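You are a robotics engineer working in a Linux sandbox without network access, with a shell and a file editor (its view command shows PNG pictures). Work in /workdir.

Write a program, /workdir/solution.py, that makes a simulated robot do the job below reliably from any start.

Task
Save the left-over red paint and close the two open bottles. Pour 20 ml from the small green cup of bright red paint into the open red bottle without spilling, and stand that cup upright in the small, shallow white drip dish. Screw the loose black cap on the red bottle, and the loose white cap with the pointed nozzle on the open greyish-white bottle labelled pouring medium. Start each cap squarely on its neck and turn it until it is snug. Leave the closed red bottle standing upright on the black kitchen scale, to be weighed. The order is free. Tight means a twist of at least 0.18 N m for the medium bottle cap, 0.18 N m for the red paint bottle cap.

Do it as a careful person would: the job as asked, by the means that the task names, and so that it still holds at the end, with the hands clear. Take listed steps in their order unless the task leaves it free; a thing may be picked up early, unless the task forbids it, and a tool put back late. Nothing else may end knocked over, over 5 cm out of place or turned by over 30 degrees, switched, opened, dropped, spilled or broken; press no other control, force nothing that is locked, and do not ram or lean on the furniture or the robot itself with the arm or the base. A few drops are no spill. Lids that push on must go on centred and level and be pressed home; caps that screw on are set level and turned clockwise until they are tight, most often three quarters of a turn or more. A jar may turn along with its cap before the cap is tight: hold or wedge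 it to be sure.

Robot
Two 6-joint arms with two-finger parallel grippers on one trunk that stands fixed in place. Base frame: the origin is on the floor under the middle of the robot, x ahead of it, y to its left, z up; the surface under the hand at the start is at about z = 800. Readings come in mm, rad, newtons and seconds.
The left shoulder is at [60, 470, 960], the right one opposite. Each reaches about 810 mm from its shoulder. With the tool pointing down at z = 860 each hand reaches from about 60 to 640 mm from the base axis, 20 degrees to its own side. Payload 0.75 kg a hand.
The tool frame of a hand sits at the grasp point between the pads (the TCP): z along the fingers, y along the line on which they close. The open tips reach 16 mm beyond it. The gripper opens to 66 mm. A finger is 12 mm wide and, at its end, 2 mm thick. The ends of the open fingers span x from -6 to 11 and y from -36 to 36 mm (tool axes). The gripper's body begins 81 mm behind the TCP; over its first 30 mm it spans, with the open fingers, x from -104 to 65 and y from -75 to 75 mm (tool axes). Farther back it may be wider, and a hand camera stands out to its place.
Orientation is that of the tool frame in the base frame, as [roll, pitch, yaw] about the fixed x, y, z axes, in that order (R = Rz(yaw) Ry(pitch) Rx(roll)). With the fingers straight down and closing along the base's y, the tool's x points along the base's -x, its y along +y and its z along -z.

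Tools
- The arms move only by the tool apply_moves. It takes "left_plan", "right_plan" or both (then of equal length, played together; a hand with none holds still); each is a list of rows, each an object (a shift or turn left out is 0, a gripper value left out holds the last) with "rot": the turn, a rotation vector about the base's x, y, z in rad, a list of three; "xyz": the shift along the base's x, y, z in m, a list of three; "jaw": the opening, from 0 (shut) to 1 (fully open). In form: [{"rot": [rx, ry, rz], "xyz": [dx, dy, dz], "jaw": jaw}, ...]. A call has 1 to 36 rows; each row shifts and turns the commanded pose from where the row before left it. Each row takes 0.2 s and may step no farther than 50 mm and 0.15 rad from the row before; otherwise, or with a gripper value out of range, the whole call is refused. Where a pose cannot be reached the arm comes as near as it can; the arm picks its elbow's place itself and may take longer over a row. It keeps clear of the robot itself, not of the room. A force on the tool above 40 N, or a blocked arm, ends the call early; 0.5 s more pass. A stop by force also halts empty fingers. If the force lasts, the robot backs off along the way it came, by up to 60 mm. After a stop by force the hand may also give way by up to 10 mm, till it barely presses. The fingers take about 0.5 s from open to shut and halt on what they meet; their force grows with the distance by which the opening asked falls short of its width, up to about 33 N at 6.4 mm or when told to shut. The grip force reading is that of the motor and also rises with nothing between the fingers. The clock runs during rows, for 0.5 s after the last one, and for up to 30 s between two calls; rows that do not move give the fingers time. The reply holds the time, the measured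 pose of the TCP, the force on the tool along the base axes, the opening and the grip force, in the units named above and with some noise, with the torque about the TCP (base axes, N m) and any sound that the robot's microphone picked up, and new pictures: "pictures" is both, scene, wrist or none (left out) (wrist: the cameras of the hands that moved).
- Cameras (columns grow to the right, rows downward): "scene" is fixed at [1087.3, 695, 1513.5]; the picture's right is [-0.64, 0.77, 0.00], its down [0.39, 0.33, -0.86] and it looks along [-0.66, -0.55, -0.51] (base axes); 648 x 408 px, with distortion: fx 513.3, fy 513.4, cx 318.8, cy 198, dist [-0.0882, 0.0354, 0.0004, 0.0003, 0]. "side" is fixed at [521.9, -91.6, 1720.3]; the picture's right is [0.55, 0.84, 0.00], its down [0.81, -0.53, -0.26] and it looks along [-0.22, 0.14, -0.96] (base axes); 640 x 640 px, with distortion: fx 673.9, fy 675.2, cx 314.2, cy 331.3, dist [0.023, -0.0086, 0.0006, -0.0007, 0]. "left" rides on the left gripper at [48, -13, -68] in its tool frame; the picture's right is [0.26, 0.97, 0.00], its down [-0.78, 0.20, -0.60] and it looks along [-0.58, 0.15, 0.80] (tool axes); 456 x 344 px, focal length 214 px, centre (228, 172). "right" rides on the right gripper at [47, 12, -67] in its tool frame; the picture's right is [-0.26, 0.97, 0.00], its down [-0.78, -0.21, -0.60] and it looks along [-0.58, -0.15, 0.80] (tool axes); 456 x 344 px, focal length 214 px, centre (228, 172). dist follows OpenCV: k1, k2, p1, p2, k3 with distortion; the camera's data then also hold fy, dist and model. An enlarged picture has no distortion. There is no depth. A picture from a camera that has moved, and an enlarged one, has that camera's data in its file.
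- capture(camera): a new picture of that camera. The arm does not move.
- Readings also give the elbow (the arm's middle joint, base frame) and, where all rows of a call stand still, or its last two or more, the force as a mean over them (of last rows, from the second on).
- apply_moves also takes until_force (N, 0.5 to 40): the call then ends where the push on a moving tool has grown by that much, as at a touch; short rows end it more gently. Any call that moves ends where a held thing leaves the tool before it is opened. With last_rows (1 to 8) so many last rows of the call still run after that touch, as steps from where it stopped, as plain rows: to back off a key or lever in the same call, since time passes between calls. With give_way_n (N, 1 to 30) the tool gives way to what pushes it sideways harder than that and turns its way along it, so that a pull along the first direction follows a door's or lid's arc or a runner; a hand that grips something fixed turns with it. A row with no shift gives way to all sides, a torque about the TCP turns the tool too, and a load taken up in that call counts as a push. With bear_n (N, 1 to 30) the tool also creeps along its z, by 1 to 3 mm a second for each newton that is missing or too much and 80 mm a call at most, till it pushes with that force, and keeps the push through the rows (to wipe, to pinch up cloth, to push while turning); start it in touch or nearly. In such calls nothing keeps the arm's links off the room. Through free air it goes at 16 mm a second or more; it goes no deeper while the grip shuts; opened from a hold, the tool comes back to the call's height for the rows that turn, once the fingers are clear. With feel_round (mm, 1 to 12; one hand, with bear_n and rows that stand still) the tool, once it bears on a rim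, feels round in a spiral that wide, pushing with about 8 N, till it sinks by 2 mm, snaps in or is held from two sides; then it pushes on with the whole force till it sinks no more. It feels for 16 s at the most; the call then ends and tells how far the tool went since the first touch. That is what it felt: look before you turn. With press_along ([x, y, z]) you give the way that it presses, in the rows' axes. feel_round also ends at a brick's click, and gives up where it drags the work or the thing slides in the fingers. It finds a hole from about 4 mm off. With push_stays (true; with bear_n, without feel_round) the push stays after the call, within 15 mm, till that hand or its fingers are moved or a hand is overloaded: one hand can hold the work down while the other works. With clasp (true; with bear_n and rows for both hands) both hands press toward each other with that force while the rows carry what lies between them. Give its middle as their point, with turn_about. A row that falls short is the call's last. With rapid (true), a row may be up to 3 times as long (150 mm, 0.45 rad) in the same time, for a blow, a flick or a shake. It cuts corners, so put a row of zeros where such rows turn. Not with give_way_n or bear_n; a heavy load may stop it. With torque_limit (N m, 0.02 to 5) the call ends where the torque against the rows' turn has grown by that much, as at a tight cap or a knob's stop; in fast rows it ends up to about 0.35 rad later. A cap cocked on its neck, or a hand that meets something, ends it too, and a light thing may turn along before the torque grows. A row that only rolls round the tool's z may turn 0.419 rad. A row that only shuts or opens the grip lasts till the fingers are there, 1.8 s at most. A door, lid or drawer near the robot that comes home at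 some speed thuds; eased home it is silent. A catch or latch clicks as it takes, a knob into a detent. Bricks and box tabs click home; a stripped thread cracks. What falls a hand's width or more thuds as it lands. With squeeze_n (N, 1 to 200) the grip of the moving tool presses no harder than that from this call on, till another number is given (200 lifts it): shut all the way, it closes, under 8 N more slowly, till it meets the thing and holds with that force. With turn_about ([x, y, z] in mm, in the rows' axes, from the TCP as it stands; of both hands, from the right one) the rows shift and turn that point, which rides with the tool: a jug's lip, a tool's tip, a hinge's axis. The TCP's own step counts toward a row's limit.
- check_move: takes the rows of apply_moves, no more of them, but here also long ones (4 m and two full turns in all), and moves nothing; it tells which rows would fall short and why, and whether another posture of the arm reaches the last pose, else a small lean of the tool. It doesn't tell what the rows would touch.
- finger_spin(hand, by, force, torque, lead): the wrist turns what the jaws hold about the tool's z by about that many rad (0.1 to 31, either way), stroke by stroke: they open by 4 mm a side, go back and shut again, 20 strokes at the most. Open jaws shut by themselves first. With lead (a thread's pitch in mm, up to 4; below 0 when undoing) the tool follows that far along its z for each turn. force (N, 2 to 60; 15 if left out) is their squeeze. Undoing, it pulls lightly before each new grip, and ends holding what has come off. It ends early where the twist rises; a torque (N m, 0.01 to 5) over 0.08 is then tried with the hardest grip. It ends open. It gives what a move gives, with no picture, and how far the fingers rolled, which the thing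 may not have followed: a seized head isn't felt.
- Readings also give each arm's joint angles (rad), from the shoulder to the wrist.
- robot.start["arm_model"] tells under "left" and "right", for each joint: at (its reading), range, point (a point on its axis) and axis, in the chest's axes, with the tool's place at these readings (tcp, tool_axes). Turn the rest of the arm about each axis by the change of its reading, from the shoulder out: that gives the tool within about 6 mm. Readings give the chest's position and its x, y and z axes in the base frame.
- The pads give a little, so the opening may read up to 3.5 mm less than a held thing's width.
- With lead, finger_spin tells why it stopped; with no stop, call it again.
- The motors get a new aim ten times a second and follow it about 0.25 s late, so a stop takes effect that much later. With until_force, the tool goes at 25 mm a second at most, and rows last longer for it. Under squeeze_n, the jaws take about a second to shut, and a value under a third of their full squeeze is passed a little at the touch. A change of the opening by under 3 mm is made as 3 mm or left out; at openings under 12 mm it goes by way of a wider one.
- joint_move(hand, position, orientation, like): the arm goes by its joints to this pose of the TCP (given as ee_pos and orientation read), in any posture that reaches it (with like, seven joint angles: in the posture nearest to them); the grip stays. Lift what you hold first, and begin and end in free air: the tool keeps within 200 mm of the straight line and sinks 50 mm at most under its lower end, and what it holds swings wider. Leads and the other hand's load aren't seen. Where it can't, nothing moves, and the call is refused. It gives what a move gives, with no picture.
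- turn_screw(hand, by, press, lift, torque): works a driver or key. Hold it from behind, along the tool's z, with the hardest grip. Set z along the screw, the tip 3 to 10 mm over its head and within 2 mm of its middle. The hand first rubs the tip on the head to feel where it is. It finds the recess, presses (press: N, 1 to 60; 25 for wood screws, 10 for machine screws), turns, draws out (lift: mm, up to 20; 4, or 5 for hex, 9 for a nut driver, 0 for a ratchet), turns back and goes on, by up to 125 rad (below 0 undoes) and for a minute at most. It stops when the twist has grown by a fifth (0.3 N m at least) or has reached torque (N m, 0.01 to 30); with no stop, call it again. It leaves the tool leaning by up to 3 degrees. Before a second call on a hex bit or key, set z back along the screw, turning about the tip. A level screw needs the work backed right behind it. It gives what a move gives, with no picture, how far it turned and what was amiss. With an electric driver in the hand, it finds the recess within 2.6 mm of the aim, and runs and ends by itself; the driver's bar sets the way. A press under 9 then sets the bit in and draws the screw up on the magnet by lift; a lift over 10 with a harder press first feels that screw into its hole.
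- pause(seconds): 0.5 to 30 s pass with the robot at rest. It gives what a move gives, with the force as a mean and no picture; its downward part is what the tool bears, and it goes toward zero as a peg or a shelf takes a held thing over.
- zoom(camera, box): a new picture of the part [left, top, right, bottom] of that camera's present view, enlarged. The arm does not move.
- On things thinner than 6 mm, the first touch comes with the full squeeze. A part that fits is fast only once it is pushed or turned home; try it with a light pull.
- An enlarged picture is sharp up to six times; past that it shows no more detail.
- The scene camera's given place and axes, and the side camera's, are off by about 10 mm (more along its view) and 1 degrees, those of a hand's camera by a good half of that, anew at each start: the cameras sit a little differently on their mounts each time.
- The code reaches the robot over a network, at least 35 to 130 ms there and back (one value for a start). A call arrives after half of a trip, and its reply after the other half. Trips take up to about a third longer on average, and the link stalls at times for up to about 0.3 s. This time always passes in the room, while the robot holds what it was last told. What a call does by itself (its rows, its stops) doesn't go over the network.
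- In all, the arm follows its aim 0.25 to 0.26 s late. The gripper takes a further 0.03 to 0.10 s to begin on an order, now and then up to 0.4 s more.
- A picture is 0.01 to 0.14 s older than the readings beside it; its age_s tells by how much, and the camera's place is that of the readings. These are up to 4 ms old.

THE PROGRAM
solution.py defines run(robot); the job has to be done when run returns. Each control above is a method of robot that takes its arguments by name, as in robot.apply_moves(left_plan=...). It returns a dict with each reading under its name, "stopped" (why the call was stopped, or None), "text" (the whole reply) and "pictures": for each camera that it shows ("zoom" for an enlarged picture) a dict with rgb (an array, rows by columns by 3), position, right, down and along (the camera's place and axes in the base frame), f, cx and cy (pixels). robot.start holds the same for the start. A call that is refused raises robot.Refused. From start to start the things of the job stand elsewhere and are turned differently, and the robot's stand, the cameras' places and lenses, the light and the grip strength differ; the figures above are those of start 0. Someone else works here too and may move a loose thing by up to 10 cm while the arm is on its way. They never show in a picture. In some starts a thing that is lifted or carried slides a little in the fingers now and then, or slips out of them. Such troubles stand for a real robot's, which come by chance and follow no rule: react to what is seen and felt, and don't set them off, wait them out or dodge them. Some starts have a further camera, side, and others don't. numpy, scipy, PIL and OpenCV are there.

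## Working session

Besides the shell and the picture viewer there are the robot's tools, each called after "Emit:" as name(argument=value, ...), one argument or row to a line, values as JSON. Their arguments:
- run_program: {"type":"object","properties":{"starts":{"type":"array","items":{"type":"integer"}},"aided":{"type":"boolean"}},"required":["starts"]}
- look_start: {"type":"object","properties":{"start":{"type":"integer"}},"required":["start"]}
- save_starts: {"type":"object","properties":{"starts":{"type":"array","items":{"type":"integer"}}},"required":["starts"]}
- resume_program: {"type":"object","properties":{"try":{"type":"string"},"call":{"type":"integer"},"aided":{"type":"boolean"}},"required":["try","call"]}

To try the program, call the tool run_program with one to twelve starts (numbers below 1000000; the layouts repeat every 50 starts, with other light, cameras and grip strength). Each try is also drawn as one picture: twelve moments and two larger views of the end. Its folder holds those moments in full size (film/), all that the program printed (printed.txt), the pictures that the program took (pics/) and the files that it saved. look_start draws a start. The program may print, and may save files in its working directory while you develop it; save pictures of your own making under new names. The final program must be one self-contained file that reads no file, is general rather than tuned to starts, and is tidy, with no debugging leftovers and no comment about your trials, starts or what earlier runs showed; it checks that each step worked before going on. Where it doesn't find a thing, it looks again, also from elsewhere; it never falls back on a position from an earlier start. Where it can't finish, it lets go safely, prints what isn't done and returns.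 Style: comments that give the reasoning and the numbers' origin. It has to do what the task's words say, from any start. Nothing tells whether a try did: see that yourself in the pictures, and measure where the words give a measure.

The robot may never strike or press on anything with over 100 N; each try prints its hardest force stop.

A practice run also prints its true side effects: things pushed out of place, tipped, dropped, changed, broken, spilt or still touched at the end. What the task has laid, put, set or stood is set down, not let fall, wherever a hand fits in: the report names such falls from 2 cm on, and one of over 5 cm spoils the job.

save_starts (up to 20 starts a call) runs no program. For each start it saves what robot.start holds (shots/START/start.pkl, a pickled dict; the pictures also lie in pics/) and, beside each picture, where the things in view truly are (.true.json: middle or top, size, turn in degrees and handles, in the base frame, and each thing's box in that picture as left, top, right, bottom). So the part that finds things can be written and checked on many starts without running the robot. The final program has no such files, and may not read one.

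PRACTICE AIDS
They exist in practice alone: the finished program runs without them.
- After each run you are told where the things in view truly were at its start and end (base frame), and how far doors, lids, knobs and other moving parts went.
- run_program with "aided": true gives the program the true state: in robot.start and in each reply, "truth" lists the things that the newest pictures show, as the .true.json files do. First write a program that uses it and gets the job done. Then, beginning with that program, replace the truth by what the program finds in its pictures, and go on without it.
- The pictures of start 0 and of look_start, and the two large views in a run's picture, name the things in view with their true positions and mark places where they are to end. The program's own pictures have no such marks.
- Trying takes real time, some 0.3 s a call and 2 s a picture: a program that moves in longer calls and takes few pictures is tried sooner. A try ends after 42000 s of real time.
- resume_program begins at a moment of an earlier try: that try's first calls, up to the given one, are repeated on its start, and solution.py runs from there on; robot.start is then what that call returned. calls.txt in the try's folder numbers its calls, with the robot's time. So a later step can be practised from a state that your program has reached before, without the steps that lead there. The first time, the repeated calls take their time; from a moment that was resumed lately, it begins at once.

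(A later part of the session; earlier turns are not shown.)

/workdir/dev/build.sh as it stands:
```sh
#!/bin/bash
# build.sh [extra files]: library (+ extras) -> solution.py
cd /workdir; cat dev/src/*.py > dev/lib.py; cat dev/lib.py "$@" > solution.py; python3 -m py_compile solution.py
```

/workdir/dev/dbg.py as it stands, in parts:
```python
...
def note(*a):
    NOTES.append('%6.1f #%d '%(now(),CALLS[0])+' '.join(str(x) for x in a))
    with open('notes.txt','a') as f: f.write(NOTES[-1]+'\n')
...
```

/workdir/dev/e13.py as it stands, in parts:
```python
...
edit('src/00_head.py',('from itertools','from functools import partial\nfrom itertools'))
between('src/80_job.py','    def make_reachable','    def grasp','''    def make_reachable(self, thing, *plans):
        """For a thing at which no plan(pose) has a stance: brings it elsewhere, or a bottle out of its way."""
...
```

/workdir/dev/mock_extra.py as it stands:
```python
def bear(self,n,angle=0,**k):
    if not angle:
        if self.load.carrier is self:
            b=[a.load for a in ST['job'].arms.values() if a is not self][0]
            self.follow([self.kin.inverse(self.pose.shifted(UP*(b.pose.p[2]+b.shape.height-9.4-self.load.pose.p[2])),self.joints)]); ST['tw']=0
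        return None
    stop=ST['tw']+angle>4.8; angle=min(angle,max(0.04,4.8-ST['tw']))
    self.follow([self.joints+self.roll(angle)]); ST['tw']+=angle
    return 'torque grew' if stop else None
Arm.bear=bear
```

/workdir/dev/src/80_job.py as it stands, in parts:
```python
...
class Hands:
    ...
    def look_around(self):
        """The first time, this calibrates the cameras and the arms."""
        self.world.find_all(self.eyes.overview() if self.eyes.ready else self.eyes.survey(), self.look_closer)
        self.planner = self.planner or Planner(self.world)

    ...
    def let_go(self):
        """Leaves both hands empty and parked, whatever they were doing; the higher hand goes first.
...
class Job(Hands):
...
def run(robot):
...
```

```bash
cd /workdir; cat dev/src/70_plan.py; cat dev/dbg.py
```

```text
# ---------------------------------------------------------------- planning

# Things travel this high above what they stand on: more than the arm sags on its way, and so low
# that a thing which slips has no real fall.
HOVER = 20.0
AROUND = np.radians(np.arange(0, 360, 20))
TILTS = (0, 0.3, -0.3, 0.6, -0.6, 0.9, -0.9)
# In the tool's frame: where a thing's axis goes, a little toward the pads' middle, and the fingertips' corners.
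PAD, TIPS = np.array([1, 0, 9.0]), np.array([[-3, 0, 16], [8.5, 0, 16]])
# The plate that the arms stand on ends at x = 170 and z = 830, and the robot keeps up to 10 mm off it.
PLATE_X, PLATE_Z = 180, 840
STROKE = 2.7  # the wrist rolls this far (rad) to either side of its middle; its stops are at 3.0

# A way to have a hand at a thing: the thing's pose, the tool's in the thing's frame, and the joint
# angles with the hand drawn back from it.
Stance = namedtuple("Stance", "cost arm pose grip joints")
# Where a bottle is capped (None: where it stands) and by which arms; fetch(pose) gives a stance at
# the cap that keeps clear of the bottle and its holder.
WorkPlace = namedtuple("WorkPlace", "cost place holder turner fetch")


def by_cost(options):
    return sorted(filter(None, options), key=lambda option: option[0])


def cheapest(options):
    return next(iter(by_cost(options)), None)


def grip_pose(height, azimuth, tilt):
    """The tool's pose in a thing's frame: the pads on its axis, the fingers' lowest corner at that height."""
    R = tool_axes(azimuth, tilt)
    return Pose(UP * (height - ((TIPS - PAD) @ R[2]).min()) - R @ PAD, R)


def drawn_back(thing, grip):
    """The grip, moved back along the fingers till their tips are 20 mm above or beside the thing."""
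    above = (thing.shape.height + 20 - grip.at(TIPS)[:, 2].min()) / max(-grip.axis[2], 0.01)
    beside = (thing.shape.radius + 32) / max(norm(grip.axis[:2]), 0.01)
    return grip.shifted(-grip.axis * max(40, min(above, beside)))


def strain(q):
    """A cost for a rolled forearm, a nearly straight wrist and a wrist near the end of its roll."""
    return 0.5 * abs(q[3]) + 3 * max(0, 0.4 - abs(q[4])) + 0.1 * abs(q[5]) + 2 * max(0, abs(q[5]) - 2.6)


def change(q, like):
    """A cost for turning the wrist's joints, and for bending the wrist over to the other side."""
    return 0.15 * abs(q - like)[3:].sum() + 2 * (q[4] * like[4] < 0)


class Room:
    """What an arm must keep clear of: the table, the robot, the things (but for some) and more points."""

    def __init__(self, world, arm, but=(), more=()):
        self.arm, self.kin = arm, arm.kin
        arms = [other.posture.points() for other in world.eyes.arms.values() if other is not arm]
        things = [thing.pose.at(thing.shape.skin) for thing in world.others(*but)]
        self.cloud = np.concatenate([*things, *arms, *more, world.clutter()])

    def clearance(self, q, gap, load=None, grip=None):
        if any(abs(q - barred)[:5].max() < 0.1 for barred in self.arm.barred):
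            return 0
        posture = Posture(self.kin, q, gap)
        x, _, z = posture.tool.at(Posture.SKIN).T
        least = min(np.min(posture.distances(self.cloud)), z.min() - TABLE_Z, np.maximum(x - PLATE_X, z - PLATE_Z).min())
        if load:
            least = min(least, -load.shape.depth((grip * posture.tool.inverse()).at(self.cloud)).max())
        return least

    def inward(self, pose):
        return -heading(bearing(pose.p - self.kin.shoulder))

    def stance(self, thing, pose, grip):
        """Rates a grip on a thing at a pose, with the ways in and up; None if it won't do."""
        tool, back = pose * grip, pose * drawn_back(thing, grip)
        poses = [back, tool.shifted((back.p - tool.p) / 2), tool, tool.shifted(UP * (HOVER + 10))]
        path = self.kin.trace(poses, slack=10)
        if path is None or Posture(self.kin, path[2], OPEN).distances(pose.at(thing.shape.skin))[1].min() < 8:
            return None
        clear = min(self.clearance(q, OPEN) for q in path)
        if clear < 7:
            return None
        stretched = self.kin.inverse(poses[3], slack=30) is None
        cost = strain(path[2]) + 0.6 * norm(grip.axis[:2]) + 0.5 * stretched + 4 * max(0, 1 - clear / 30) ** 2
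        return Stance(cost, self.arm, pose, grip, path[0])

    def grips(self, thing, pose, tilts=TILTS, height=None):
        """All stances at a standing thing, the best first. The cup's wall is only parallel across its
        spout, and up to half a radian on from there, away from the deeper of its two dents."""
        azimuths = (bearing(pose.R.T @ (pose.p - self.kin.shoulder)) + AROUND if thing.round
                    else np.add.outer([0, np.pi], [0, -0.25, -0.5]).ravel())
        return by_cost(self.stance(thing, pose, grip_pose(height or thing.grip, azimuth, tilt))
                       for azimuth, tilt in product(azimuths, tilts))

    def puts(self, thing, grip, like, place, yaws=AROUND):
        """All stances that stand a gripped thing at a place, coming from joint angles like; the best first."""
        stances = filter(None, (self.stance(thing, Pose(place, rot_z(yaw)), grip) for yaw in yaws))
        return by_cost(stance._replace(cost=stance.cost + change(stance.joints, like)) for stance in stances)

    def route(self, goal):
        """Joint angles by which the empty hand swings to a goal: straight, or rising at either end."""
        def raised(q):
            tool = self.kin.forward(q)
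            for up, back in ((80, 0), (0, 70), (80, 70), (170, 0), (170, 70), (170, 140), (260, 70), (260, 160)):
                yield self.kin.inverse(tool.shifted(UP * up + self.inward(tool) * back), q)

        def clear(a, b):
            steps = int(abs(b - a) @ [25, 25, 20, 8, 10, 6]) + 2  # about every 20 mm
            return min(min(self.clearance(q, gap), self.kin.forward(q).p[2] - TABLE_Z - 20)
                       for q in np.linspace(a, b, steps))
        start, gap = self.arm.joints, self.arm.gap
        wanted = min(25, clear(start, start) - 3, clear(goal, goal) - 3)
        ends = [[(q, clear(end, q)) for q in [end, *raised(end)] if q is not None] for end in (start, goal)]
        best = min(5, wanted - 1), None
        for (a, out), (b, into) in sorted(product(*ends), key=lambda o: norm(o[0][0] - start) + norm(o[1][0] - goal)):
            least = min(out, into) if min(out, into) <= best[0] else min(out, into, clear(a, b))
            if least > best[0]:
                best = least, [q for q in (a, b) if q is not start and q is not goal] + [goal]
                if least >= wanted:
                    break
        if best[1] is None:
            raise Trouble(f"the {self.arm.name} hand has no free way")
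        return best[1]

    def carry(self, thing, grip, start, like, goal):
        """Tool poses by which a gripped thing goes upright and as low as it can, from the tool's pose
        start with joint angles like these, to its own pose goal; or None."""
        def clear(path):
            return min(self.clearance(q, OPEN - 12, thing, grip) for q in path)

        def raised(pose, top):
            """Near the end of its reach the arm can only rise by drawing in."""
            poses = [pose.shifted(UP * (top - pose.p[2]) + self.inward(pose) * back) for back in (0, 40, 80, 120)]
            return next((pose for pose in poses if self.kin.inverse(pose, like, 5) is not None), poses[0])
        goal = goal * grip
        first, last = self.kin.inverse(start, like), self.kin.inverse(goal, like)
        if first is None or last is None:
            return None
        aside, wanted = np.cross(UP, heading(bearing(goal.p - start.p))), min(20, clear([first, last]) - 3)
        best = min(3, wanted - 1), None
        for lift, detour in sorted(product((0, 30, 60, 110, 170), (0, 50, -50, 100, -100, 150, -150)),
                                   key=lambda way: way[0] + 0.4 * abs(way[1])):
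            up, over = (raised(end, max(start.p[2], goal.p[2]) + lift) for end in (start, goal))
            middle = self.arm.between(up, over, 0.5).shifted(aside * detour)
            # Where the short way round would cross the wrist's stop, the thing is turned the long way.
            halfway = self.kin.inverse(middle, like)
            round_about = halfway is None or abs(halfway[5] - (first[5] + last[5]) / 2) > np.pi / 2
            corners = [start, up, *[Pose(middle.p, rot_z(np.pi * round_about) @ middle.R)] * bool(detour or round_about),
                       over, goal]
            legs, path = [(a, b) for a, b in zip(corners, corners[1:]) if norm(b.minus(a)) > 0.01], [first]
            for a, b in legs:
                leg = path and self.arm.straight(a, b, 75, path[-1])
                path = leg and path + leg
            if path and clear(path) > best[0]:
                best = clear(path), [b for _, b in legs]
                if best[0] > wanted:
                    break
        return best[1]

    def delivery(self, thing, grip, start, like, place, yaws=AROUND):
        """The best stance for standing a gripped thing at a place that also has a way to it; or None."""
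        for stance in self.puts(thing, grip, like, place, yaws)[:4]:
            if self.carry(thing, grip, start, like, stance.pose.shifted(UP * HOVER)) is not None:
                return stance
        return None


class Pouring:
    """How the cup is held to the bottle. Tipped toward its spout, the paint creeps out at the dents
    beside it; so it goes over the round side of the rim."""

    LIP = np.array([-27.9, 0, 53.6])
    # What the cup holds (ml) up to its lip at a tilt (degrees): its cone's volume, less 13 % for the wall.
    TILT = np.array([20, 28, 36, 40, 44, 48, 52, 56, 60, 64, 68, 72, 76, 80, 84])
    HOLDS = 0.87 * np.array([75.6, 67, 57.5, 52.2, 46.4, 39.9, 33.3, 27, 21.3, 16.1, 11.5, 7.6, 4.2, 1.6, 0])

    def __init__(self, bottle, azimuth):
        self.bottle, self.azimuth = bottle, azimuth

    def cup(self, degrees):
        """The cup's pose at a tilt. The paint clings to the wall and drops some 10 mm behind the lip,
        so the lip goes 8 mm past the mouth's middle, as low as leaves the wall 4 mm off the neck.
        Nearly upright, the cup can't get that far and keeps back."""
        shape, tilt = self.bottle.shape, np.radians(degrees)
        cos, sin = np.cos(tilt + 0.096), np.sin(tilt + 0.096)  # of the wall, which flares by 5 in 52
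        gap = 4 + 4 * max(0, 1 - tilt / 0.5)
        radii, below = shape.radii[-18:, 0], shape.height - shape.heights[-18:]
        high = np.clip((gap + (radii[-2] + 8) * cos) / sin, 8, 28)
        across = min(8, (((high + below) * sin - gap) / max(cos, 0.01) - radii).min())
        R = rot_z(self.azimuth) @ rot_y(tilt) @ rot_z(np.pi)
        lip = self.bottle.pose.at(UP * shape.height) + heading(self.azimuth) * across + UP * high
        return Pose(lip - R @ self.LIP, R)

    def ready(self):
        """Where the cup arrives and leaves: a little back from the bottle."""
        return self.cup(0).shifted(UP * 10 - heading(self.azimuth) * 20)

    def tilt_for(self, degrees, ml):
        """The tilt at which ml more have run out than at the given one."""
        return np.interp(ml - np.interp(degrees, self.TILT, self.HOLDS), -self.HOLDS, self.TILT)


class Planner:
    """Chooses hands, grips and places."""

    def __init__(self, world):
        self.world = world
        self.scale, self.cup, self.red, self.dish = map(world.things.get, ("scale", "cup", "red bottle", "dish"))
        # The strip beside the scale, as far as the things stand, is free table; its edge is 4 cm farther out.
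        y = [thing.pose.p[1] for thing in world.others()]
        self.strip = self.scale.pose.p[0] + np.arange(-105, 100, 20), np.arange(min(y) - 20, max(y), 20)

    def free_arms(self):
        return [arm for arm in self.world.eyes.arms.values() if not arm.load]

    def spots(self, thing):
        """Free places for a thing on the strip; near and roomy ones first."""
        return self.free(thing, np.array([(x, y, TABLE_Z) for x, y in product(*self.strip)]), thing.pose.p, 20)

    def free(self, thing, places, near, margin):
        """Those of the places that leave a margin (mm) round the thing, by their nearness and room."""
        cloud = Room(self.world, thing.carrier or self.free_arms()[0], [thing]).cloud
        cloud = cloud[cloud[:, 2] < TABLE_Z + 250]
        room = norm(places[:, None, :2] - cloud[:, :2]).min(1) - thing.shape.radius
        order = np.argsort(norm(places - near) + 3 * np.maximum(0, 3 * margin - room))
        return [place for place in places[order[room[order] > margin]] if self.world.on_surface(place)[2] == TABLE_Z]

    def transfer(self, thing, pose, place, yaws=AROUND):
        """The best stance in which to take a thing at a pose, so as to stand it at a place."""
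        options = []
        for arm in self.free_arms():
            room, costs = Room(self.world, arm, [thing]), [np.inf]
            for pick in room.grips(thing, pose):
                puts = pick.cost < min(costs) and room.puts(thing, pick.grip, pick.joints, place, yaws)
                if puts:
                    costs.append(pick.cost + puts[0].cost)
                    options.append((costs[-1], room, pick))
        for cost, room, pick in by_cost(options)[:6]:
            if room.delivery(thing, pick.grip, pose.shifted(UP * HOVER) * pick.grip, pick.joints, place, yaws):
                return pick._replace(cost=cost)
        return None

    def stopover(self, thing, plan):
        """A place on the table, and a choice of turns, to which a thing can be brought and from which
        plan(pose) has a way, also if it ends up a little off; or None."""
        options = []
        for place in self.spots(thing)[::3][:20]:
            for yaw in [bearing(thing.pose.R[:, 0])] if thing.round else AROUND[::3]:
                onward = plan(Pose(place, rot_z(yaw)))
                yaws = AROUND if thing.round else [yaw]
                there = onward and self.transfer(thing, thing.pose, place, yaws)
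                if there:
                    options.append((onward.cost + there.cost, place, yaws))
            if len(options) > 3:
                break
        return cheapest(options)[1:] if options else None

    def out_of_the_way(self, thing):
        """The bottle that stands nearest to a thing, and a place well away from it; or None."""
        bottles = [(norm(other.pose.p - thing.pose.p), other) for other in self.world.others(thing)
                   if other.shape.height > 100 and not other.carrier]
        if bottles and cheapest(bottles)[0] < 200:
            bottle = cheapest(bottles)[1]
            for place in [place for place in self.spots(bottle) if norm(place - thing.pose.p) > 200][:30:3]:
                if self.transfer(bottle, bottle.pose, place):
                    return bottle, place
        return None

    def pouring(self, room, grip, start, like):
        """For a grip on the cup, the best direction to pour in: (cost, pouring, joint angles), or None."""
        options = []
        for azimuth in AROUND:
            pouring = Pouring(self.red, azimuth)
            cups = [pouring.ready()] + [pouring.cup(degrees) for degrees in range(0, 85, 12)]
            path = room.kin.trace([cup * grip for cup in cups], slack=15)
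            clear = min(room.clearance(q, 50) for q in path) if path else 0
            if clear > 8:
                cost = (max(strain(q) for q in path[3:]) + 0.3 * abs(np.diff(path, axis=0))[:, 3].sum()
                        + change(path[0], like) + 3 * max(0, 1 - clear / 20) ** 2 + 2 * (path[0][4] * path[-1][4] < 0))
                options.append((cost, pouring, path))
        return next((option for option in by_cost(options)[:3]
                     if room.carry(self.cup, grip, start, like, option[1].ready()) is not None), None)

    def pour_grip(self, pose):
        """The best stance at the cup for pouring; better if it also reaches the dish."""
        options = []
        for arm in self.free_arms():
            room = Room(self.world, arm, [self.cup])
            for pick in room.grips(self.cup, pose):
                if options and pick.cost > cheapest(options).cost:
                    break
                pour = self.pouring(room, pick.grip, pose.shifted(UP * HOVER) * pick.grip, pick.joints)
                if pour:
                    puts = room.puts(self.cup, pick.grip, pour[2][0], self.dish.pose.p)
                    options.append(pick._replace(cost=pick.cost + pour[0] + min([4] + [put.cost for put in puts])))
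        return cheapest(options)

    def lookouts(self, arm, pourer, path):
        """Joint angles at which a hand's camera sees the scale's display while the other pours, each
        from another direction than those before, since a lamp may be mirrored in it."""
        postures = [Posture(pourer.kin, q, 50) for q in path]
        room = Room(self.world, arm, more=[posture.points() for posture in postures])
        corners = self.scale.pose.at(DISPLAY + np.array(list(product((-16, 16), (-36, 0, 36), [0]))))
        middle, lens, tried = corners.mean(0), self.world.eyes.lens[arm.name], []
        for distance, z, swing, tilt in product((200, 260, 320, 380), (1050, 1120), (0, 0.35, -0.35), (0.3, 0.6, 0.9)):
            azimuth = bearing(middle - arm.kin.shoulder) + swing
            place = middle - heading(azimuth) * distance + UP * (z - middle[2])
            q = arm.kin.inverse(Pose(place, tool_axes(azimuth, tilt)), slack=15)
            if q is None or strain(q) > 1 or room.clearance(q, OPEN) < 50:
                continue
            lens.pose = arm.kin.forward(q) * arm.cal.seat()
            eye, screens = lens.pose.p, postures + [Posture(arm.kin, q, 60), *self.world.others(self.scale, self.cup)]
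            if (lens.inside(lens.pixels(corners), 25).all() and all(unit(eye - middle) @ old < 0.97 for old in tried)
                    and not any(screen.hides(corners, eye).any() for screen in screens)):
                tried.append(unit(eye - middle))
                yield q

    def side_hold(self, arm, bottle, pose):
        """A grip on the bottle's body from the side: nearly level, so that the other hand can turn
        above it, and so high that the camera clears the table."""
        return cheapest(Room(self.world, arm, [bottle]).grips(bottle, pose, [1.48], 76))

    def cap_grip(self, arm, cap, but, more, pose):
        """A cap is turned about the tool's axis, so it has to be taken from straight above."""
        return cheapest(Room(self.world, arm, [cap, *but], more).grips(cap, pose, [0]))

    @staticmethod
    def on_neck(arm, cap, foot):
        """The upright tool's pose on a cap with its foot there, the wrist wound back for a full stroke."""
        return Pose(foot + UP * grip_pose(cap.grip, 0, 0).p[2], tool_axes(bearing(foot - arm.kin.shoulder), 0, -STROKE))

    def work_places(self, bottle, cap):
        """For either way of sharing the work, the best place at which one hand can hold the bottle while
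        the other turns the cap; best where the bottle stands, and where the cap can be fetched as it lies."""
        best, arms = [], self.free_arms()
        places = [bottle.pose.p] * int(bottle.pose.p[2] < TABLE_Z + 5) + self.spots(bottle)
        for holder, turner in (arms, arms[::-1]):
            around, options = Room(self.world, turner, [bottle, cap]), []
            for place in places:
                pose = Pose(place, bottle.pose.R)
                top = self.on_neck(turner, cap, pose.at(UP * bottle.shape.height))
                path = turner.kin.trace([top.shifted(UP * (cap.shape.height + 5)), top.shifted(UP * -14)], slack=8)
                hold = path and len(options) < 30 and self.side_hold(holder, bottle, pose)
                if not hold or min(around.clearance(path[1] + turner.roll(angle), 50) for angle in range(6)) < 20:
                    continue
                holding = Posture(holder.kin, holder.kin.inverse(pose * hold.grip, hold.joints), 60)
                fetch = partial(self.cap_grip, turner, cap, [bottle], [pose.at(bottle.shape.skin), holding.points()])
                pick, moved = cap.pose and fetch(cap.pose), norm(place - bottle.pose.p)
                cost = hold.cost + (pick.cost if pick else 3) + moved / 300 + 2 * (moved > 0)
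                options.append(WorkPlace(cost, place if moved else None, holder, turner, fetch))
            # A bottle that can't get there in one move goes by way of another place.
            best.append(next((work for work in by_cost(options)[:6]
                              if work.place is None or self.transfer(bottle, bottle.pose, work.place)),
                             options and cheapest(options)._replace(cost=cheapest(options).cost + 3)))
        if not any(best):
            raise Trouble(f"there is no room to work on the {bottle.name}")
        return by_cost(best)


# ---- development helpers
import pickle, time, io, traceback, os
np.set_printoptions(suppress=True,precision=2,linewidth=170)
LOG=[]; TAG=['']; CALLS=[0]; MOVES=[]; NOTES=[]; JOB=[None]; TRUTH={}
TRUE={'scale':'kitchen scale','cup':'red paint cup','dish':'shallow drip dish','red bottle':'red paint bottle','medium bottle':'pouring medium bottle','black cap':'red paint bottle cap','white cap':'medium bottle cap'}
class _Pickler(pickle.Pickler):
    def persistent_id(self,o):
        if o is ROBOT[0] and o is not None: return 'robot'
        if isinstance(o,type) and globals().get(o.__name__) is o and o.__name__ not in ('Rotation','product'): return 'class '+o.__name__
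class _Unpickler(pickle.Unpickler):
    def persistent_load(self,k): return ROBOT[0] if k=='robot' else globals()[k[6:]]
ROBOT=[None]
def save(path,o):
    with open(path,'wb') as f: _Pickler(f).dump(o)
def restore(path): return _Unpickler(open(path,'rb')).load()
def now(): return JOB[0].link.readings.get('time_s',0) if JOB[0] else 0
def note(*a):
    NOTES.append('%6.1f #%d '%(now(),CALLS[0])+' '.join(str(x) for x in a))
    with open('notes.txt','a') as f: f.write(NOTES[-1]+'\n')
_take=Eyes.take
def _logged(self,name,box=None):
    v=_take(self,name,box); v.time=self.link.readings.get('time_s'); v.tag=TAG[0]; v.box=box; v.call=CALLS[0]; v.fits=[]
    LOG.append(v)
    if len(LOG)>45: LOG[-46]=light(LOG[-46])
    return v
Eyes.take=_logged
_call=Link.call
def _counted(self,control,**a):
    CALLS[0]+=1
    r=_call(self,control,**a)
    for t in r.get('truth') or []: TRUTH[t['name']]=dict(t,call=CALLS[0])
    if 'sound' in r.get('text','').lower() or 'hear' in r.get('text','').lower(): note('SOUND',[l for l in r['text'].split('\n') if 'sound' in l.lower() or 'hear' in l.lower()])
    return r
Link.call=_counted
_send=Arm.send
def _tracked(self,rows,**o):
    q0=self.read_joints(); s=None
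    try: _send(self,rows,**o)
    except Trouble as e: s=str(e); note('STOPPED',s,self.pose.p); raise
    finally: MOVES.append(dict(arm=self.name,n=len(rows),q0=q0,q=self.read_joints(),cmd=self.command,lags=self.lags.copy(),pose=self.pose,gap=self.gap,o=o,stopped=s,F=self.reading('wrist_force'),T=self.reading('wrist_torque'),tag=TAG[0],t=now(),call=CALLS[0]))
Arm.send=_tracked
def vs_truth(thing):
    t=TRUTH.get(TRUE[thing.name])
    if not t or CALLS[0]-t['call']>5 or 'centre' not in t: return ''
    return 'true-mine %s tilt %s'%((np.array(t['centre'])-thing.pose.at(UP*thing.shape.height/2)).round(1),t.get('tilt'))
def _traced(cls,name,after=None):
    f=getattr(cls,name)
    def g(self,*a,**k):
        old=TAG[0]; TAG[0]=name+':'+','.join(getattr(x,'name','') for x in a if hasattr(x,'name')); n=len(LOG); t0=time.process_time()
        before=a[0].pose if a and isinstance(a[0],Thing) else None
        try:
            r=f(self,*a,**k)
            note(TAG[0],after(self,a,r,before) if after else '','cpu %.0f'%(time.process_time()-t0) if time.process_time()-t0>4 else '')
            return r
        except Trouble as e:
            note(TAG[0],'TROUBLE',e); raise
        finally:
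            if cls is World:
                for v in LOG[n:]: v.fits=[(t.shape,t.pose) for t in ([a[0]] if before else self.others())]
            TAG[0]=old
    setattr(cls,name,g)
def _m(self,a,r,before):
    d=a[0].pose.minus(before)
    return 'at %s moved %s %s deg tilt %.1f like %.2f %s'%(a[0].pose.p.round(1),d[:3].round(1),np.degrees(d[3:]).round(1),np.degrees(np.arccos(min(1,a[0].pose.axis[2]))),LIKE[0],vs_truth(a[0]))
LIKE=[0]
_like=World.likeness
def _l(self,*a):
    r=_like(self,*a); LIKE[0]=r[0]; return r
World.likeness=_l
_traced(World,'measure',_m); _traced(World,'measure_held',_m)
_traced(World,'refresh',lambda s,a,r,b:r)
_traced(World,'search',lambda s,a,r,b:'%s %s %s'%(r,a[0].pose and a[0].pose.p.round(),vs_truth(a[0]) if r else ''))
_traced(Arm,'jaws',lambda s,a,r,b:'%s %s -> %.1f F %s'%(s.name,a,s.gap,s.reading('finger_force')))
for _n in ('carry','put','release','take'): _traced(Hands,_n)
_traced(Job,'weigh',lambda s,a,r,b:'%s %s'%(r,a[0][0]))
_traced(Job,'tip',lambda s,a,r,b:'%.1f -> %.1f'%(a[2],a[3]))
_bear=Arm.bear
def _b(self,*a,**k):
    p0=self.pose.p; r0=self.rolled; r=_bear(self,*a,**k)
    note('  bear',self.name,np.round(a,2),k,'moved',(self.pose.p-p0).round(1),'z %.1f rolled %.2f'%(self.pose.p[2],self.rolled-r0),'T',self.reading('wrist_torque'),r and r[24:70]); return r
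Arm.bear=_b
_settle=Arm.settle
def _s(self,goal,*a,**k):
    n=CALLS[0]; off=Pose(k.get('point',a[1] if len(a)>1 else (0,0,0))); m0=(goal*off).minus(self.pose*off); _settle(self,goal,*a,**k); m=(goal*off).minus(self.pose*off)
    note('  settle',self.name,(goal*off).p.round(),m0[:3].round(1),'->',m[:3].round(1),'%.1fdeg'%np.degrees(norm(m[3:])),'n',CALLS[0]-n,'F',np.round(self.reading('wrist_force')))
Arm.settle=_s
def light(v):
    if v.rgb.ndim<3: return v
    w=View.__new__(View); w.__dict__.update({k:x for k,x in v.__dict__.items() if k!='edges'})
    w.rgb=cv2.imencode('.jpg',v.rgb,[cv2.IMWRITE_JPEG_QUALITY,96,cv2.IMWRITE_JPEG_SAMPLING_FACTOR,cv2.IMWRITE_JPEG_SAMPLING_FACTOR_444])[1]; return w
def dump():
    save('log.pkl',[light(v) for v in LOG]); save('moves.pkl',MOVES)
RESUME=None; STOP=None
_steps=Job.steps
def _steps_(self):
    JOB[0]=self; steps=_steps(self); first=0
    def wrapped(k,n,f):
        def g():
            if k==STOP: raise KeyboardInterrupt
            note('=====',k,n)
            if k: save('state_%d.pkl'%k,(self,k,CALLS[0]))
            return f()
        return g
    return [(n,wrapped(k,n,f)) for k,(n,f) in enumerate(steps)][getattr(self,'first',0):]
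Job.steps=_steps_
_run=run; _Job=Job
def run(robot):
    ROBOT[0]=robot
    if RESUME:
        job,k,CALLS[0]=restore(RESUME); job.first=k; job.link.readings.update(robot.start)
        Job.__init__=lambda self,robot:None
        Job.__new__=lambda cls,*a:job if a else object.__new__(cls)
    try: _run(robot)
    except KeyboardInterrupt: pass
    except Exception: print(traceback.format_exc()[-900:])
    finally: dump(); print('time',now(),'calls',CALLS[0],'pics',len(LOG),'cpu',round(time.process_time()))
```

```bash
cd /workdir/dev; python3 - <<'EOF'
p='src/80_job.py'
s=open(p).read()
i=s.index('def run(robot):')
s=s[:i]+'''def run(robot):
    """Whatever goes wrong in a step, the robot sets down what it holds, looks at everything anew and
    takes the step up from how things stand then; after five such tries in a row it gives up."""
    job = Job(robot)
    steps, failures = job.steps(), 0
    while steps and failures < 5:
        name, step = steps[0]
        try:
            if failures:
                job.let_go()
                job.look_around()
            step()
            steps, failures = steps[1:], 0
        except Exception as trouble:
            print(f"Trying to {name}: {trouble}")
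            failures += 1
    if steps:
        try:
            job.let_go()
        except Exception as trouble:
            print(f"Keeping hold rather than dropping anything: {trouble}")
        print("Not done: " + "; ".join(name for name, _ in steps))
'''
open(p,'w').write(s)
p='dbg.py'
s=open(p).read()
s=s.replace("""            return f()
        return g""","""            try: return f()
            except Trouble: raise
            except Exception: note(traceback.format_exc()[-900:]); print('BUG',traceback.format_exc()[-400:]); raise
        return g""")
open(p,'w').write(s)
EOF
cd /workdir; dev/build.sh dev/dbg.py; cat dev/mock.py | tail -40
```

```text
            d=ST['T'][TRUE[n]]; t.pose=Pose(np.r_[d['centre'][:2],800],rot_z(np.radians(d.get('yaw',0)+{'cup':19,'scale':90}.get(n,0))))
    rng=ST['rng']
    if rng and not ST.get('moved'):
        ST['moved']=1
        t=self.things[rng.choice(['cup','red bottle','medium bottle','black cap','white cap','dish'])]
        for _ in range(100):
            p=t.pose.p+heading(rng.uniform(0,6.3))*rng.uniform(40,100); sc=self.things['scale'].pose.p
            if sc[0]-150+t.shape.radius<p[0]<sc[0]+200 and all(norm(o.pose.at(o.shape.skin)[:,:2]-p[:2]).min()>t.shape.radius+15 for o in self.others(t)) and self.on_surface(p)[2]==800:
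                t.pose=Pose(p,t.pose.R); EV.append('moved '+t.name); break
World.find_all=find_all; Eyes.quarters=lambda *a:[]
World.refresh=lambda *a,**k: False
World.measure=lambda *a,**k: None
World.measure_held=lambda *a,**k: None
Job.weigh=lambda *a: 150+27*ST.get('poured',0)
def dose(self,arm,pouring,poured,first):
    ST['poured']=1
    self.tip(arm,pouring,0,60,20); EV.append('q45=%.1f,%.1f'%tuple(arm.joints[3:5])); self.tip(arm,pouring,60,80,20); self.tip(arm,pouring,80,0,20)
Job.dose=dose
exec(open('/workdir/dev/mock_extra.py').read())
_lk=Planner.lookouts
def lk(*a):
    q=list(_lk(*a))
    if len(q)<2: EV.append('LOOKOUTS%d'%len(q))
    return q
Planner.lookouts=lk
_steps=Job.steps
def steps(self):
    ST['job']=self
    def wrap_(n,f):
        def g():
            ST['step']=n; EV.append('|'); return f()
        return g
    return [(n,wrap_(n,f)) for n,f in _steps(self)]
Job.steps=steps
if __name__=='__main__':
  for s in eval(sys.argv[1]):
    EV.clear(); ST.clear(); ST.update(T=layout(s%50),least=(99,),rows=0,rng=np.random.default_rng(s) if s>=50 else None); t0=time.time()
    try: lib.run(Robot(s%50))
    except Exception: traceback.print_exc()
    print(s,' '.join(EV),ST['least'],ST['rows'],'rows %.0fs'%(time.time()-t0),flush=True)
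```

Emit:
run_program(
  starts=[70,72,66,74,75,76],
  aided=true,
)

```text
start 70: the program ran to its end; ended at 460 s after 331 calls; force stops 1, the hardest at 40 N; side effects: bottle red is still touched; picture: runs/036_start70/film.png
truly, at the start (base frame, mm): red paint cup middle [402.0, 170.0, 827.0], turned -63.0 degrees; red paint bottle middle [290.0, -37.0, 874.0], turned 86.0 degrees; shallow drip dish middle [584.0, 181.0, 806.0], turned 152.0 degrees; pouring medium bottle middle [479.0, -75.0, 880.0], turned -53.0 degrees; kitchen scale pan top [398.0, 350.0, 818.0], turned -90.0 degrees; medium bottle cap middle [370.0, -150.0, 823.0], turned -90.0 degrees; red paint bottle cap middle [360.0, -40.0, 808.0], turned -90.0 degrees; kitchen scale tare button middle [294.0, 295.0, 819.0], slid to -0.0 (shut 0.0, open 2.0); kitchen scale middle [380.0, 350.0, 809.0], turned -90.0 degrees
truly, at the end (base frame, mm): red paint cup middle [583.0, 180.0, 831.0], turned 174.0 degrees; red paint bottle middle [275.0, 30.0, 875.0], turned 90.0 degrees; shallow drip dish middle [584.0, 181.0, 806.0], turned 152.0 degrees; pouring medium bottle middle [479.0, -75.0, 880.0], turned -53.0 degrees; kitchen scale pan top [398.0, 350.0, 818.0], turned -90.0 degrees; red paint bottle cap middle [360.0, -40.0, 808.0], turned -90.0 degrees; medium bottle cap middle [370.0, -150.0, 823.0], turned -90.0 degrees; kitchen scale tare button middle [294.0, 295.0, 819.0], slid to -0.0 (shut 0.0, open 2.0); small empty cup middle [300.0, -560.0, 827.0], turned -90.0 degrees; kitchen scale middle [380.0, 350.0, 809.0], turned -90.0 degrees; airbrush middle [610.0, -41.0, 806.0], turned 82.0 degrees; airbrush trigger middle [643.0, -34.0, 807.0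], slid to -0.0 (shut 0.0, open 4.0); yellow paint bottle cap middle [340.0, -830.0, 944.0], turned -89.0 degrees; turquoise paint bottle cap middle [450.0, -830.0, 944.0], turned -68.0 degrees; air hose middle [591.0, -515.0, 804.0]; yellow paint bottle middle [340.0, -830.0, 874.0], turned -89.0 degrees
truly, parts that move: kitchen scale tare button slides from 0 (shut) to 2 (open) mm: -0 at the start, -0 to -0 on the way, -0 at the end; turntable turns from 0 (shut) to 360 (open) degrees: -0 at the start, -0 to -0 on the way, -0 at the end; airbrush trigger slides from 0 (shut) to 4 (open) mm: -0 at the start, -0 to -0 on the way, -0 at the end
21.1 ml poured
Trying to close the red bottle: the left arm was stopped in row 3 (left hand): the force on the tool passed its limit at 40 N (the readings are from after the stop); the commanded pose is now the measured one
Trying to close the red bottle: something holds the left hand back
Trying to close the red bottle: something holds the left hand back
Trying to close the red bottle: something holds the left hand back
Trying to close the red bottle: something holds the left hand back
Keeping hold rather than dropping anything: something holds the left hand back
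Not done: close the red bottle; stand the red bottle on the scale; close the medium bottle; put the medium bottle back; see that all is still in place
time 459.9 calls 331 pics 134 cpu 120

start 72: the program ran to its end; ended at 836 s after 531 calls; force stops 0; side effects: none; picture: runs/036_start72/film.png
truly, at the start (base frame, mm): red paint cup middle [331.0, 79.0, 827.0], turned -120.0 degrees; red paint bottle middle [427.0, 70.0, 874.0], turned -33.0 degrees; shallow drip dish middle [574.0, 185.0, 806.0], turned 21.0 degrees; pouring medium bottle middle [520.0, -92.0, 880.0], turned 143.0 degrees; kitchen scale pan top [398.0, 250.0, 818.0], turned -90.0 degrees; kitchen scale tare button middle [294.0, 195.0, 819.0], slid to -0.0 (shut 0.0, open 2.0); red paint bottle cap middle [360.0, -140.0, 808.0], turned -90.0 degrees; medium bottle cap middle [370.0, -250.0, 823.0], turned -90.0 degrees; kitchen scale middle [380.0, 250.0, 809.0], turned -90.0 degrees
truly, at the end (base frame, mm): red paint cup middle [573.0, 184.0, 831.0], turned 180.0 degrees; red paint bottle middle [399.0, 247.0, 892.0], turned -18.0 degrees; shallow drip dish middle [574.0, 185.0, 806.0], turned 21.0 degrees; pouring medium bottle middle [521.0, -92.0, 880.0], turned 145.0 degrees; kitchen scale pan top [398.0, 250.0, 818.0], turned -90.0 degrees; red paint bottle cap middle [399.0, 247.0, 962.0], turned -173.0 degrees; turntable middle [400.0, 680.0, 866.0], turned to -0.0 degrees (shut 0.0, open 360.0); small empty cup middle [300.0, -660.0, 827.0], turned -90.0 degrees; turntable base middle [400.0, 680.0, 826.0], turned -90.0 degrees; kitchen scale middle [380.0, 250.0, 809.0], turned -90.0 degrees; kitchen scale tare button middle [294.0, 195.0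, 819.0], slid to -0.0 (shut 0.0, open 2.0); empty pouring cup middle [620.0, 470.0, 842.0], turned -90.0 degrees
truly, parts that move: kitchen scale tare button slides from 0 (shut) to 2 (open) mm: -0 at the start, -0 to -0 on the way, -0 at the end; turntable turns from 0 (shut) to 360 (open) degrees: -0 at the start, -0 to -0 on the way, -0 at the end; airbrush trigger slides from 0 (shut) to 4 (open) mm: -0 at the start, -0 to -0 on the way, -0 at the end
21.1 ml poured
time 834.0 calls 531 pics 211 cpu 144

start 66: the program ran to its end; ended at 1098 s after 735 calls; force stops 0; side effects: none; picture: runs/036_start66/film.png
truly, at the start (base frame, mm): red paint cup middle [371.0, 126.0, 827.0], turned 38.0 degrees; red paint bottle middle [275.0, 12.0, 874.0], turned -147.0 degrees; shallow drip dish middle [589.0, 141.0, 806.0], turned 79.0 degrees; pouring medium bottle middle [447.0, -168.0, 880.0], turned 24.0 degrees; kitchen scale pan top [398.0, 300.0, 818.0], turned -90.0 degrees; kitchen scale tare button middle [294.0, 245.0, 819.0], slid to -0.0 (shut 0.0, open 2.0); red paint bottle cap middle [360.0, -90.0, 808.0], turned -90.0 degrees; medium bottle cap middle [370.0, -200.0, 823.0], turned -90.0 degrees; kitchen scale middle [380.0, 300.0, 809.0], turned -90.0 degrees
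truly, at the end (base frame, mm): red paint cup middle [589.0, 141.0, 831.0], turned 121.0 degrees; red paint bottle middle [397.0, 299.0, 892.0], turned -109.0 degrees; shallow drip dish middle [590.0, 140.0, 806.0], turned 75.0 degrees; pouring medium bottle middle [448.0, -169.0, 880.0], turned 26.0 degrees; kitchen scale pan top [398.0, 300.0, 818.0], turned -90.0 degrees; red paint bottle cap middle [397.0, 299.0, 962.0], turned 167.0 degrees; small empty cup middle [300.0, -610.0, 827.0], turned -90.0 degrees; kitchen scale middle [380.0, 300.0, 809.0], turned -90.0 degrees; medium bottle cap middle [448.0, -169.0, 972.0], turned 48.0 degrees; turntable middle [400.0, 730.0, 866.0], turned to -0.0 degrees (shut 0.0, open 360.0); kitchen scale tare button middle [294.0, 245.0, 819.0], slid to -0.0 (shut 0.0, open 2.0); empty pouring cup middle [620.0, 520.0, 842.0], turned -90.0 degrees; air hose middle [591.0, -565.0, 804.0]
truly, parts that move: kitchen scale tare button slides from 0 (shut) to 2 (open) mm: -0 at the start, -0 to -0 on the way, -0 at the end; turntable turns from 0 (shut) to 360 (open) degrees: -0 at the start, -0 to -0 on the way, -0 at the end; airbrush trigger slides from 0 (shut) to 4 (open) mm: -0 at the start, -0 to -0 on the way, -0 at the end
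18.8 ml poured
Trying to stand the cup in the dish: the left arm can't reach [590. 137. 845.]
Trying to close the medium bottle: the white cap sits askew in the fingers
time 1096.7 calls 735 pics 292 cpu 187

start 74: the program ran to its end; ended at 853 s after 525 calls; force stops 0; side effects: none; picture: runs/036_start74/film.png
truly, at the start (base frame, mm): red paint cup middle [333.0, 62.0, 827.0], turned -165.0 degrees; red paint bottle middle [438.0, -63.0, 874.0], turned 79.0 degrees; shallow drip dish middle [534.0, 9.0, 806.0], turned 177.0 degrees; pouring medium bottle middle [494.0, -250.0, 880.0], turned 174.0 degrees; kitchen scale pan top [398.0, 250.0, 818.0], turned -90.0 degrees; medium bottle cap middle [370.0, -250.0, 823.0], turned -90.0 degrees; red paint bottle cap middle [360.0, -140.0, 808.0], turned -90.0 degrees; turntable middle [400.0, 680.0, 866.0], turned to -0.0 degrees (shut 0.0, open 360.0); turntable base middle [400.0, 680.0, 826.0], turned -90.0 degrees; kitchen scale middle [380.0, 250.0, 809.0], turned -90.0 degrees; kitchen scale tare button middle [294.0, 195.0, 819.0], slid to -0.0 (shut 0.0, open 2.0)
truly, at the end (base frame, mm): red paint cup middle [534.0, 8.0, 831.0], turned 160.0 degrees; red paint bottle middle [399.0, 247.0, 892.0], turned -1.0 degrees; shallow drip dish middle [535.0, 8.0, 806.0], turned 177.0 degrees; pouring medium bottle middle [495.0, -251.0, 880.0], turned 174.0 degrees; kitchen scale pan top [398.0, 250.0, 818.0], turned -90.0 degrees; red paint bottle cap middle [399.0, 247.0, 962.0], turned -173.0 degrees; medium bottle cap middle [495.0, -251.0, 972.0], turned -178.0 degrees; turntable middle [400.0, 680.0, 866.0], turned to -0.0 degrees (shut 0.0, open 360.0); small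 empty cup middle [300.0, -660.0, 827.0], turned -90.0 degrees; turntable base middle [400.0, 680.0, 826.0], turned -90.0 degrees; kitchen scale middle [380.0, 250.0, 809.0], turned -90.0 degrees; kitchen scale tare button middle [294.0, 195.0, 819.0], slid to -0.0 (shut 0.0, open 2.0); empty pouring cup middle [620.0, 470.0, 842.0], turned -90.0 degrees
truly, parts that move: turntable turns from 0 (shut) to 360 (open) degrees: -0 at the start, -0 to -0 on the way, -0 at the end; kitchen scale tare button slides from 0 (shut) to 2 (open) mm: -0 at the start, -0 to -0 on the way, -0 at the end; airbrush trigger slides from 0 (shut) to 4 (open) mm: -0 at the start, -0 to -0 on the way, -0 at the end
19.5 ml poured
time 851.4 calls 525 pics 215 cpu 160

start 75: the program ran to its end; ended at 894 s after 599 calls; force stops 0; side effects: none; picture: runs/036_start75/film.png
truly, at the start (base frame, mm): red paint cup middle [349.0, 89.0, 827.0], turned -13.0 degrees; red paint bottle middle [322.0, -41.0, 874.0], turned 138.0 degrees; shallow drip dish middle [499.0, 125.0, 806.0], turned 35.0 degrees; pouring medium bottle middle [514.0, -171.0, 880.0], turned 0.0 degrees; kitchen scale pan top [448.0, 300.0, 818.0], turned -90.0 degrees; kitchen scale tare button middle [344.0, 245.0, 819.0], slid to -0.0 (shut 0.0, open 2.0); red paint bottle cap middle [410.0, -90.0, 808.0], turned -90.0 degrees; medium bottle cap middle [420.0, -200.0, 823.0], turned -90.0 degrees; kitchen scale middle [430.0, 300.0, 809.0], turned -90.0 degrees
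truly, at the end (base frame, mm): red paint cup middle [502.0, 123.0, 831.0], turned 100.0 degrees; red paint bottle middle [450.0, 299.0, 892.0], turned -173.0 degrees; shallow drip dish middle [502.0, 123.0, 806.0], turned 33.0 degrees; pouring medium bottle middle [514.0, -172.0, 880.0], turned 0.0 degrees; red paint bottle cap middle [450.0, 299.0, 962.0], turned 171.0 degrees; small empty cup middle [350.0, -610.0, 827.0], turned -90.0 degrees; kitchen scale middle [430.0, 300.0, 809.0], turned -90.0 degrees; kitchen scale tare button middle [344.0, 245.0, 819.0], slid to -0.0 (shut 0.0, open 2.0); turntable middle [450.0, 730.0, 866.0], turned to -0.0 degrees (shut 0.0, open 360.0); medium bottle cap middle [514.0, -172.0, 972.0], turned 126.0 degrees
truly, parts that move: kitchen scale tare button slides from 0 (shut) to 2 (open) mm: -0 at the start, -0 to -0 on the way, -0 at the end; turntable turns from 0 (shut) to 360 (open) degrees: -0 at the start, -0 to -0 on the way, -0 at the end; airbrush trigger slides from 0 (shut) to 4 (open) mm: -0 at the start, -0 to -0 on the way, -0 at the end
20.3 ml poured
Trying to stand the cup in the dish: the cup comes down on something
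time 893.2 calls 599 pics 256 cpu 151

start 76: the program ran to its end; ended at 884 s after 560 calls; force stops 0; side effects: none; picture: runs/036_start76/film.png
truly, at the start (base frame, mm): red paint cup middle [295.0, 89.0, 827.0], turned 4.0 degrees; red paint bottle middle [407.0, -21.0, 874.0], turned 124.0 degrees; shallow drip dish middle [585.0, 97.0, 806.0], turned 84.0 degrees; pouring medium bottle middle [513.0, -77.0, 880.0], turned 162.0 degrees; kitchen scale pan top [398.0, 250.0, 818.0], turned -90.0 degrees; kitchen scale tare button middle [294.0, 195.0, 819.0], slid to -0.0 (shut 0.0, open 2.0); red paint bottle cap middle [360.0, -140.0, 808.0], turned -90.0 degrees; medium bottle cap middle [370.0, -250.0, 823.0], turned -90.0 degrees; kitchen scale middle [380.0, 250.0, 809.0], turned -90.0 degrees
truly, at the end (base frame, mm): red paint cup middle [586.0, 96.0, 831.0], turned 149.0 degrees; red paint bottle middle [397.0, 250.0, 892.0], turned 137.0 degrees; shallow drip dish middle [586.0, 97.0, 806.0], turned 85.0 degrees; pouring medium bottle middle [514.0, -77.0, 880.0], turned 164.0 degrees; kitchen scale pan top [398.0, 250.0, 818.0], turned -90.0 degrees; red paint bottle cap middle [397.0, 250.0, 962.0], turned 161.0 degrees; turntable middle [400.0, 680.0, 866.0], turned to -0.0 degrees (shut 0.0, open 360.0); small empty cup middle [300.0, -660.0, 827.0], turned -90.0 degrees; kitchen scale middle [380.0, 250.0, 809.0], turned -90.0 degrees; kitchen scale tare button middle [294.0, 195.0, 819.0], slid to -0.0 (shut 0.0, open 2.0)
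truly, parts that move: kitchen scale tare button slides from 0 (shut) to 2 (open) mm: -0 at the start, -0 to -0 on the way, -0 at the end; turntable turns from 0 (shut) to 360 (open) degrees: -0 at the start, -0 to -0 on the way, -0 at the end; airbrush trigger slides from 0 (shut) to 4 (open) mm: -0 at the start, -0 to -0 on the way, -0 at the end
18.8 ml poured
time 882.7 calls 560 pics 218 cpu 151
```

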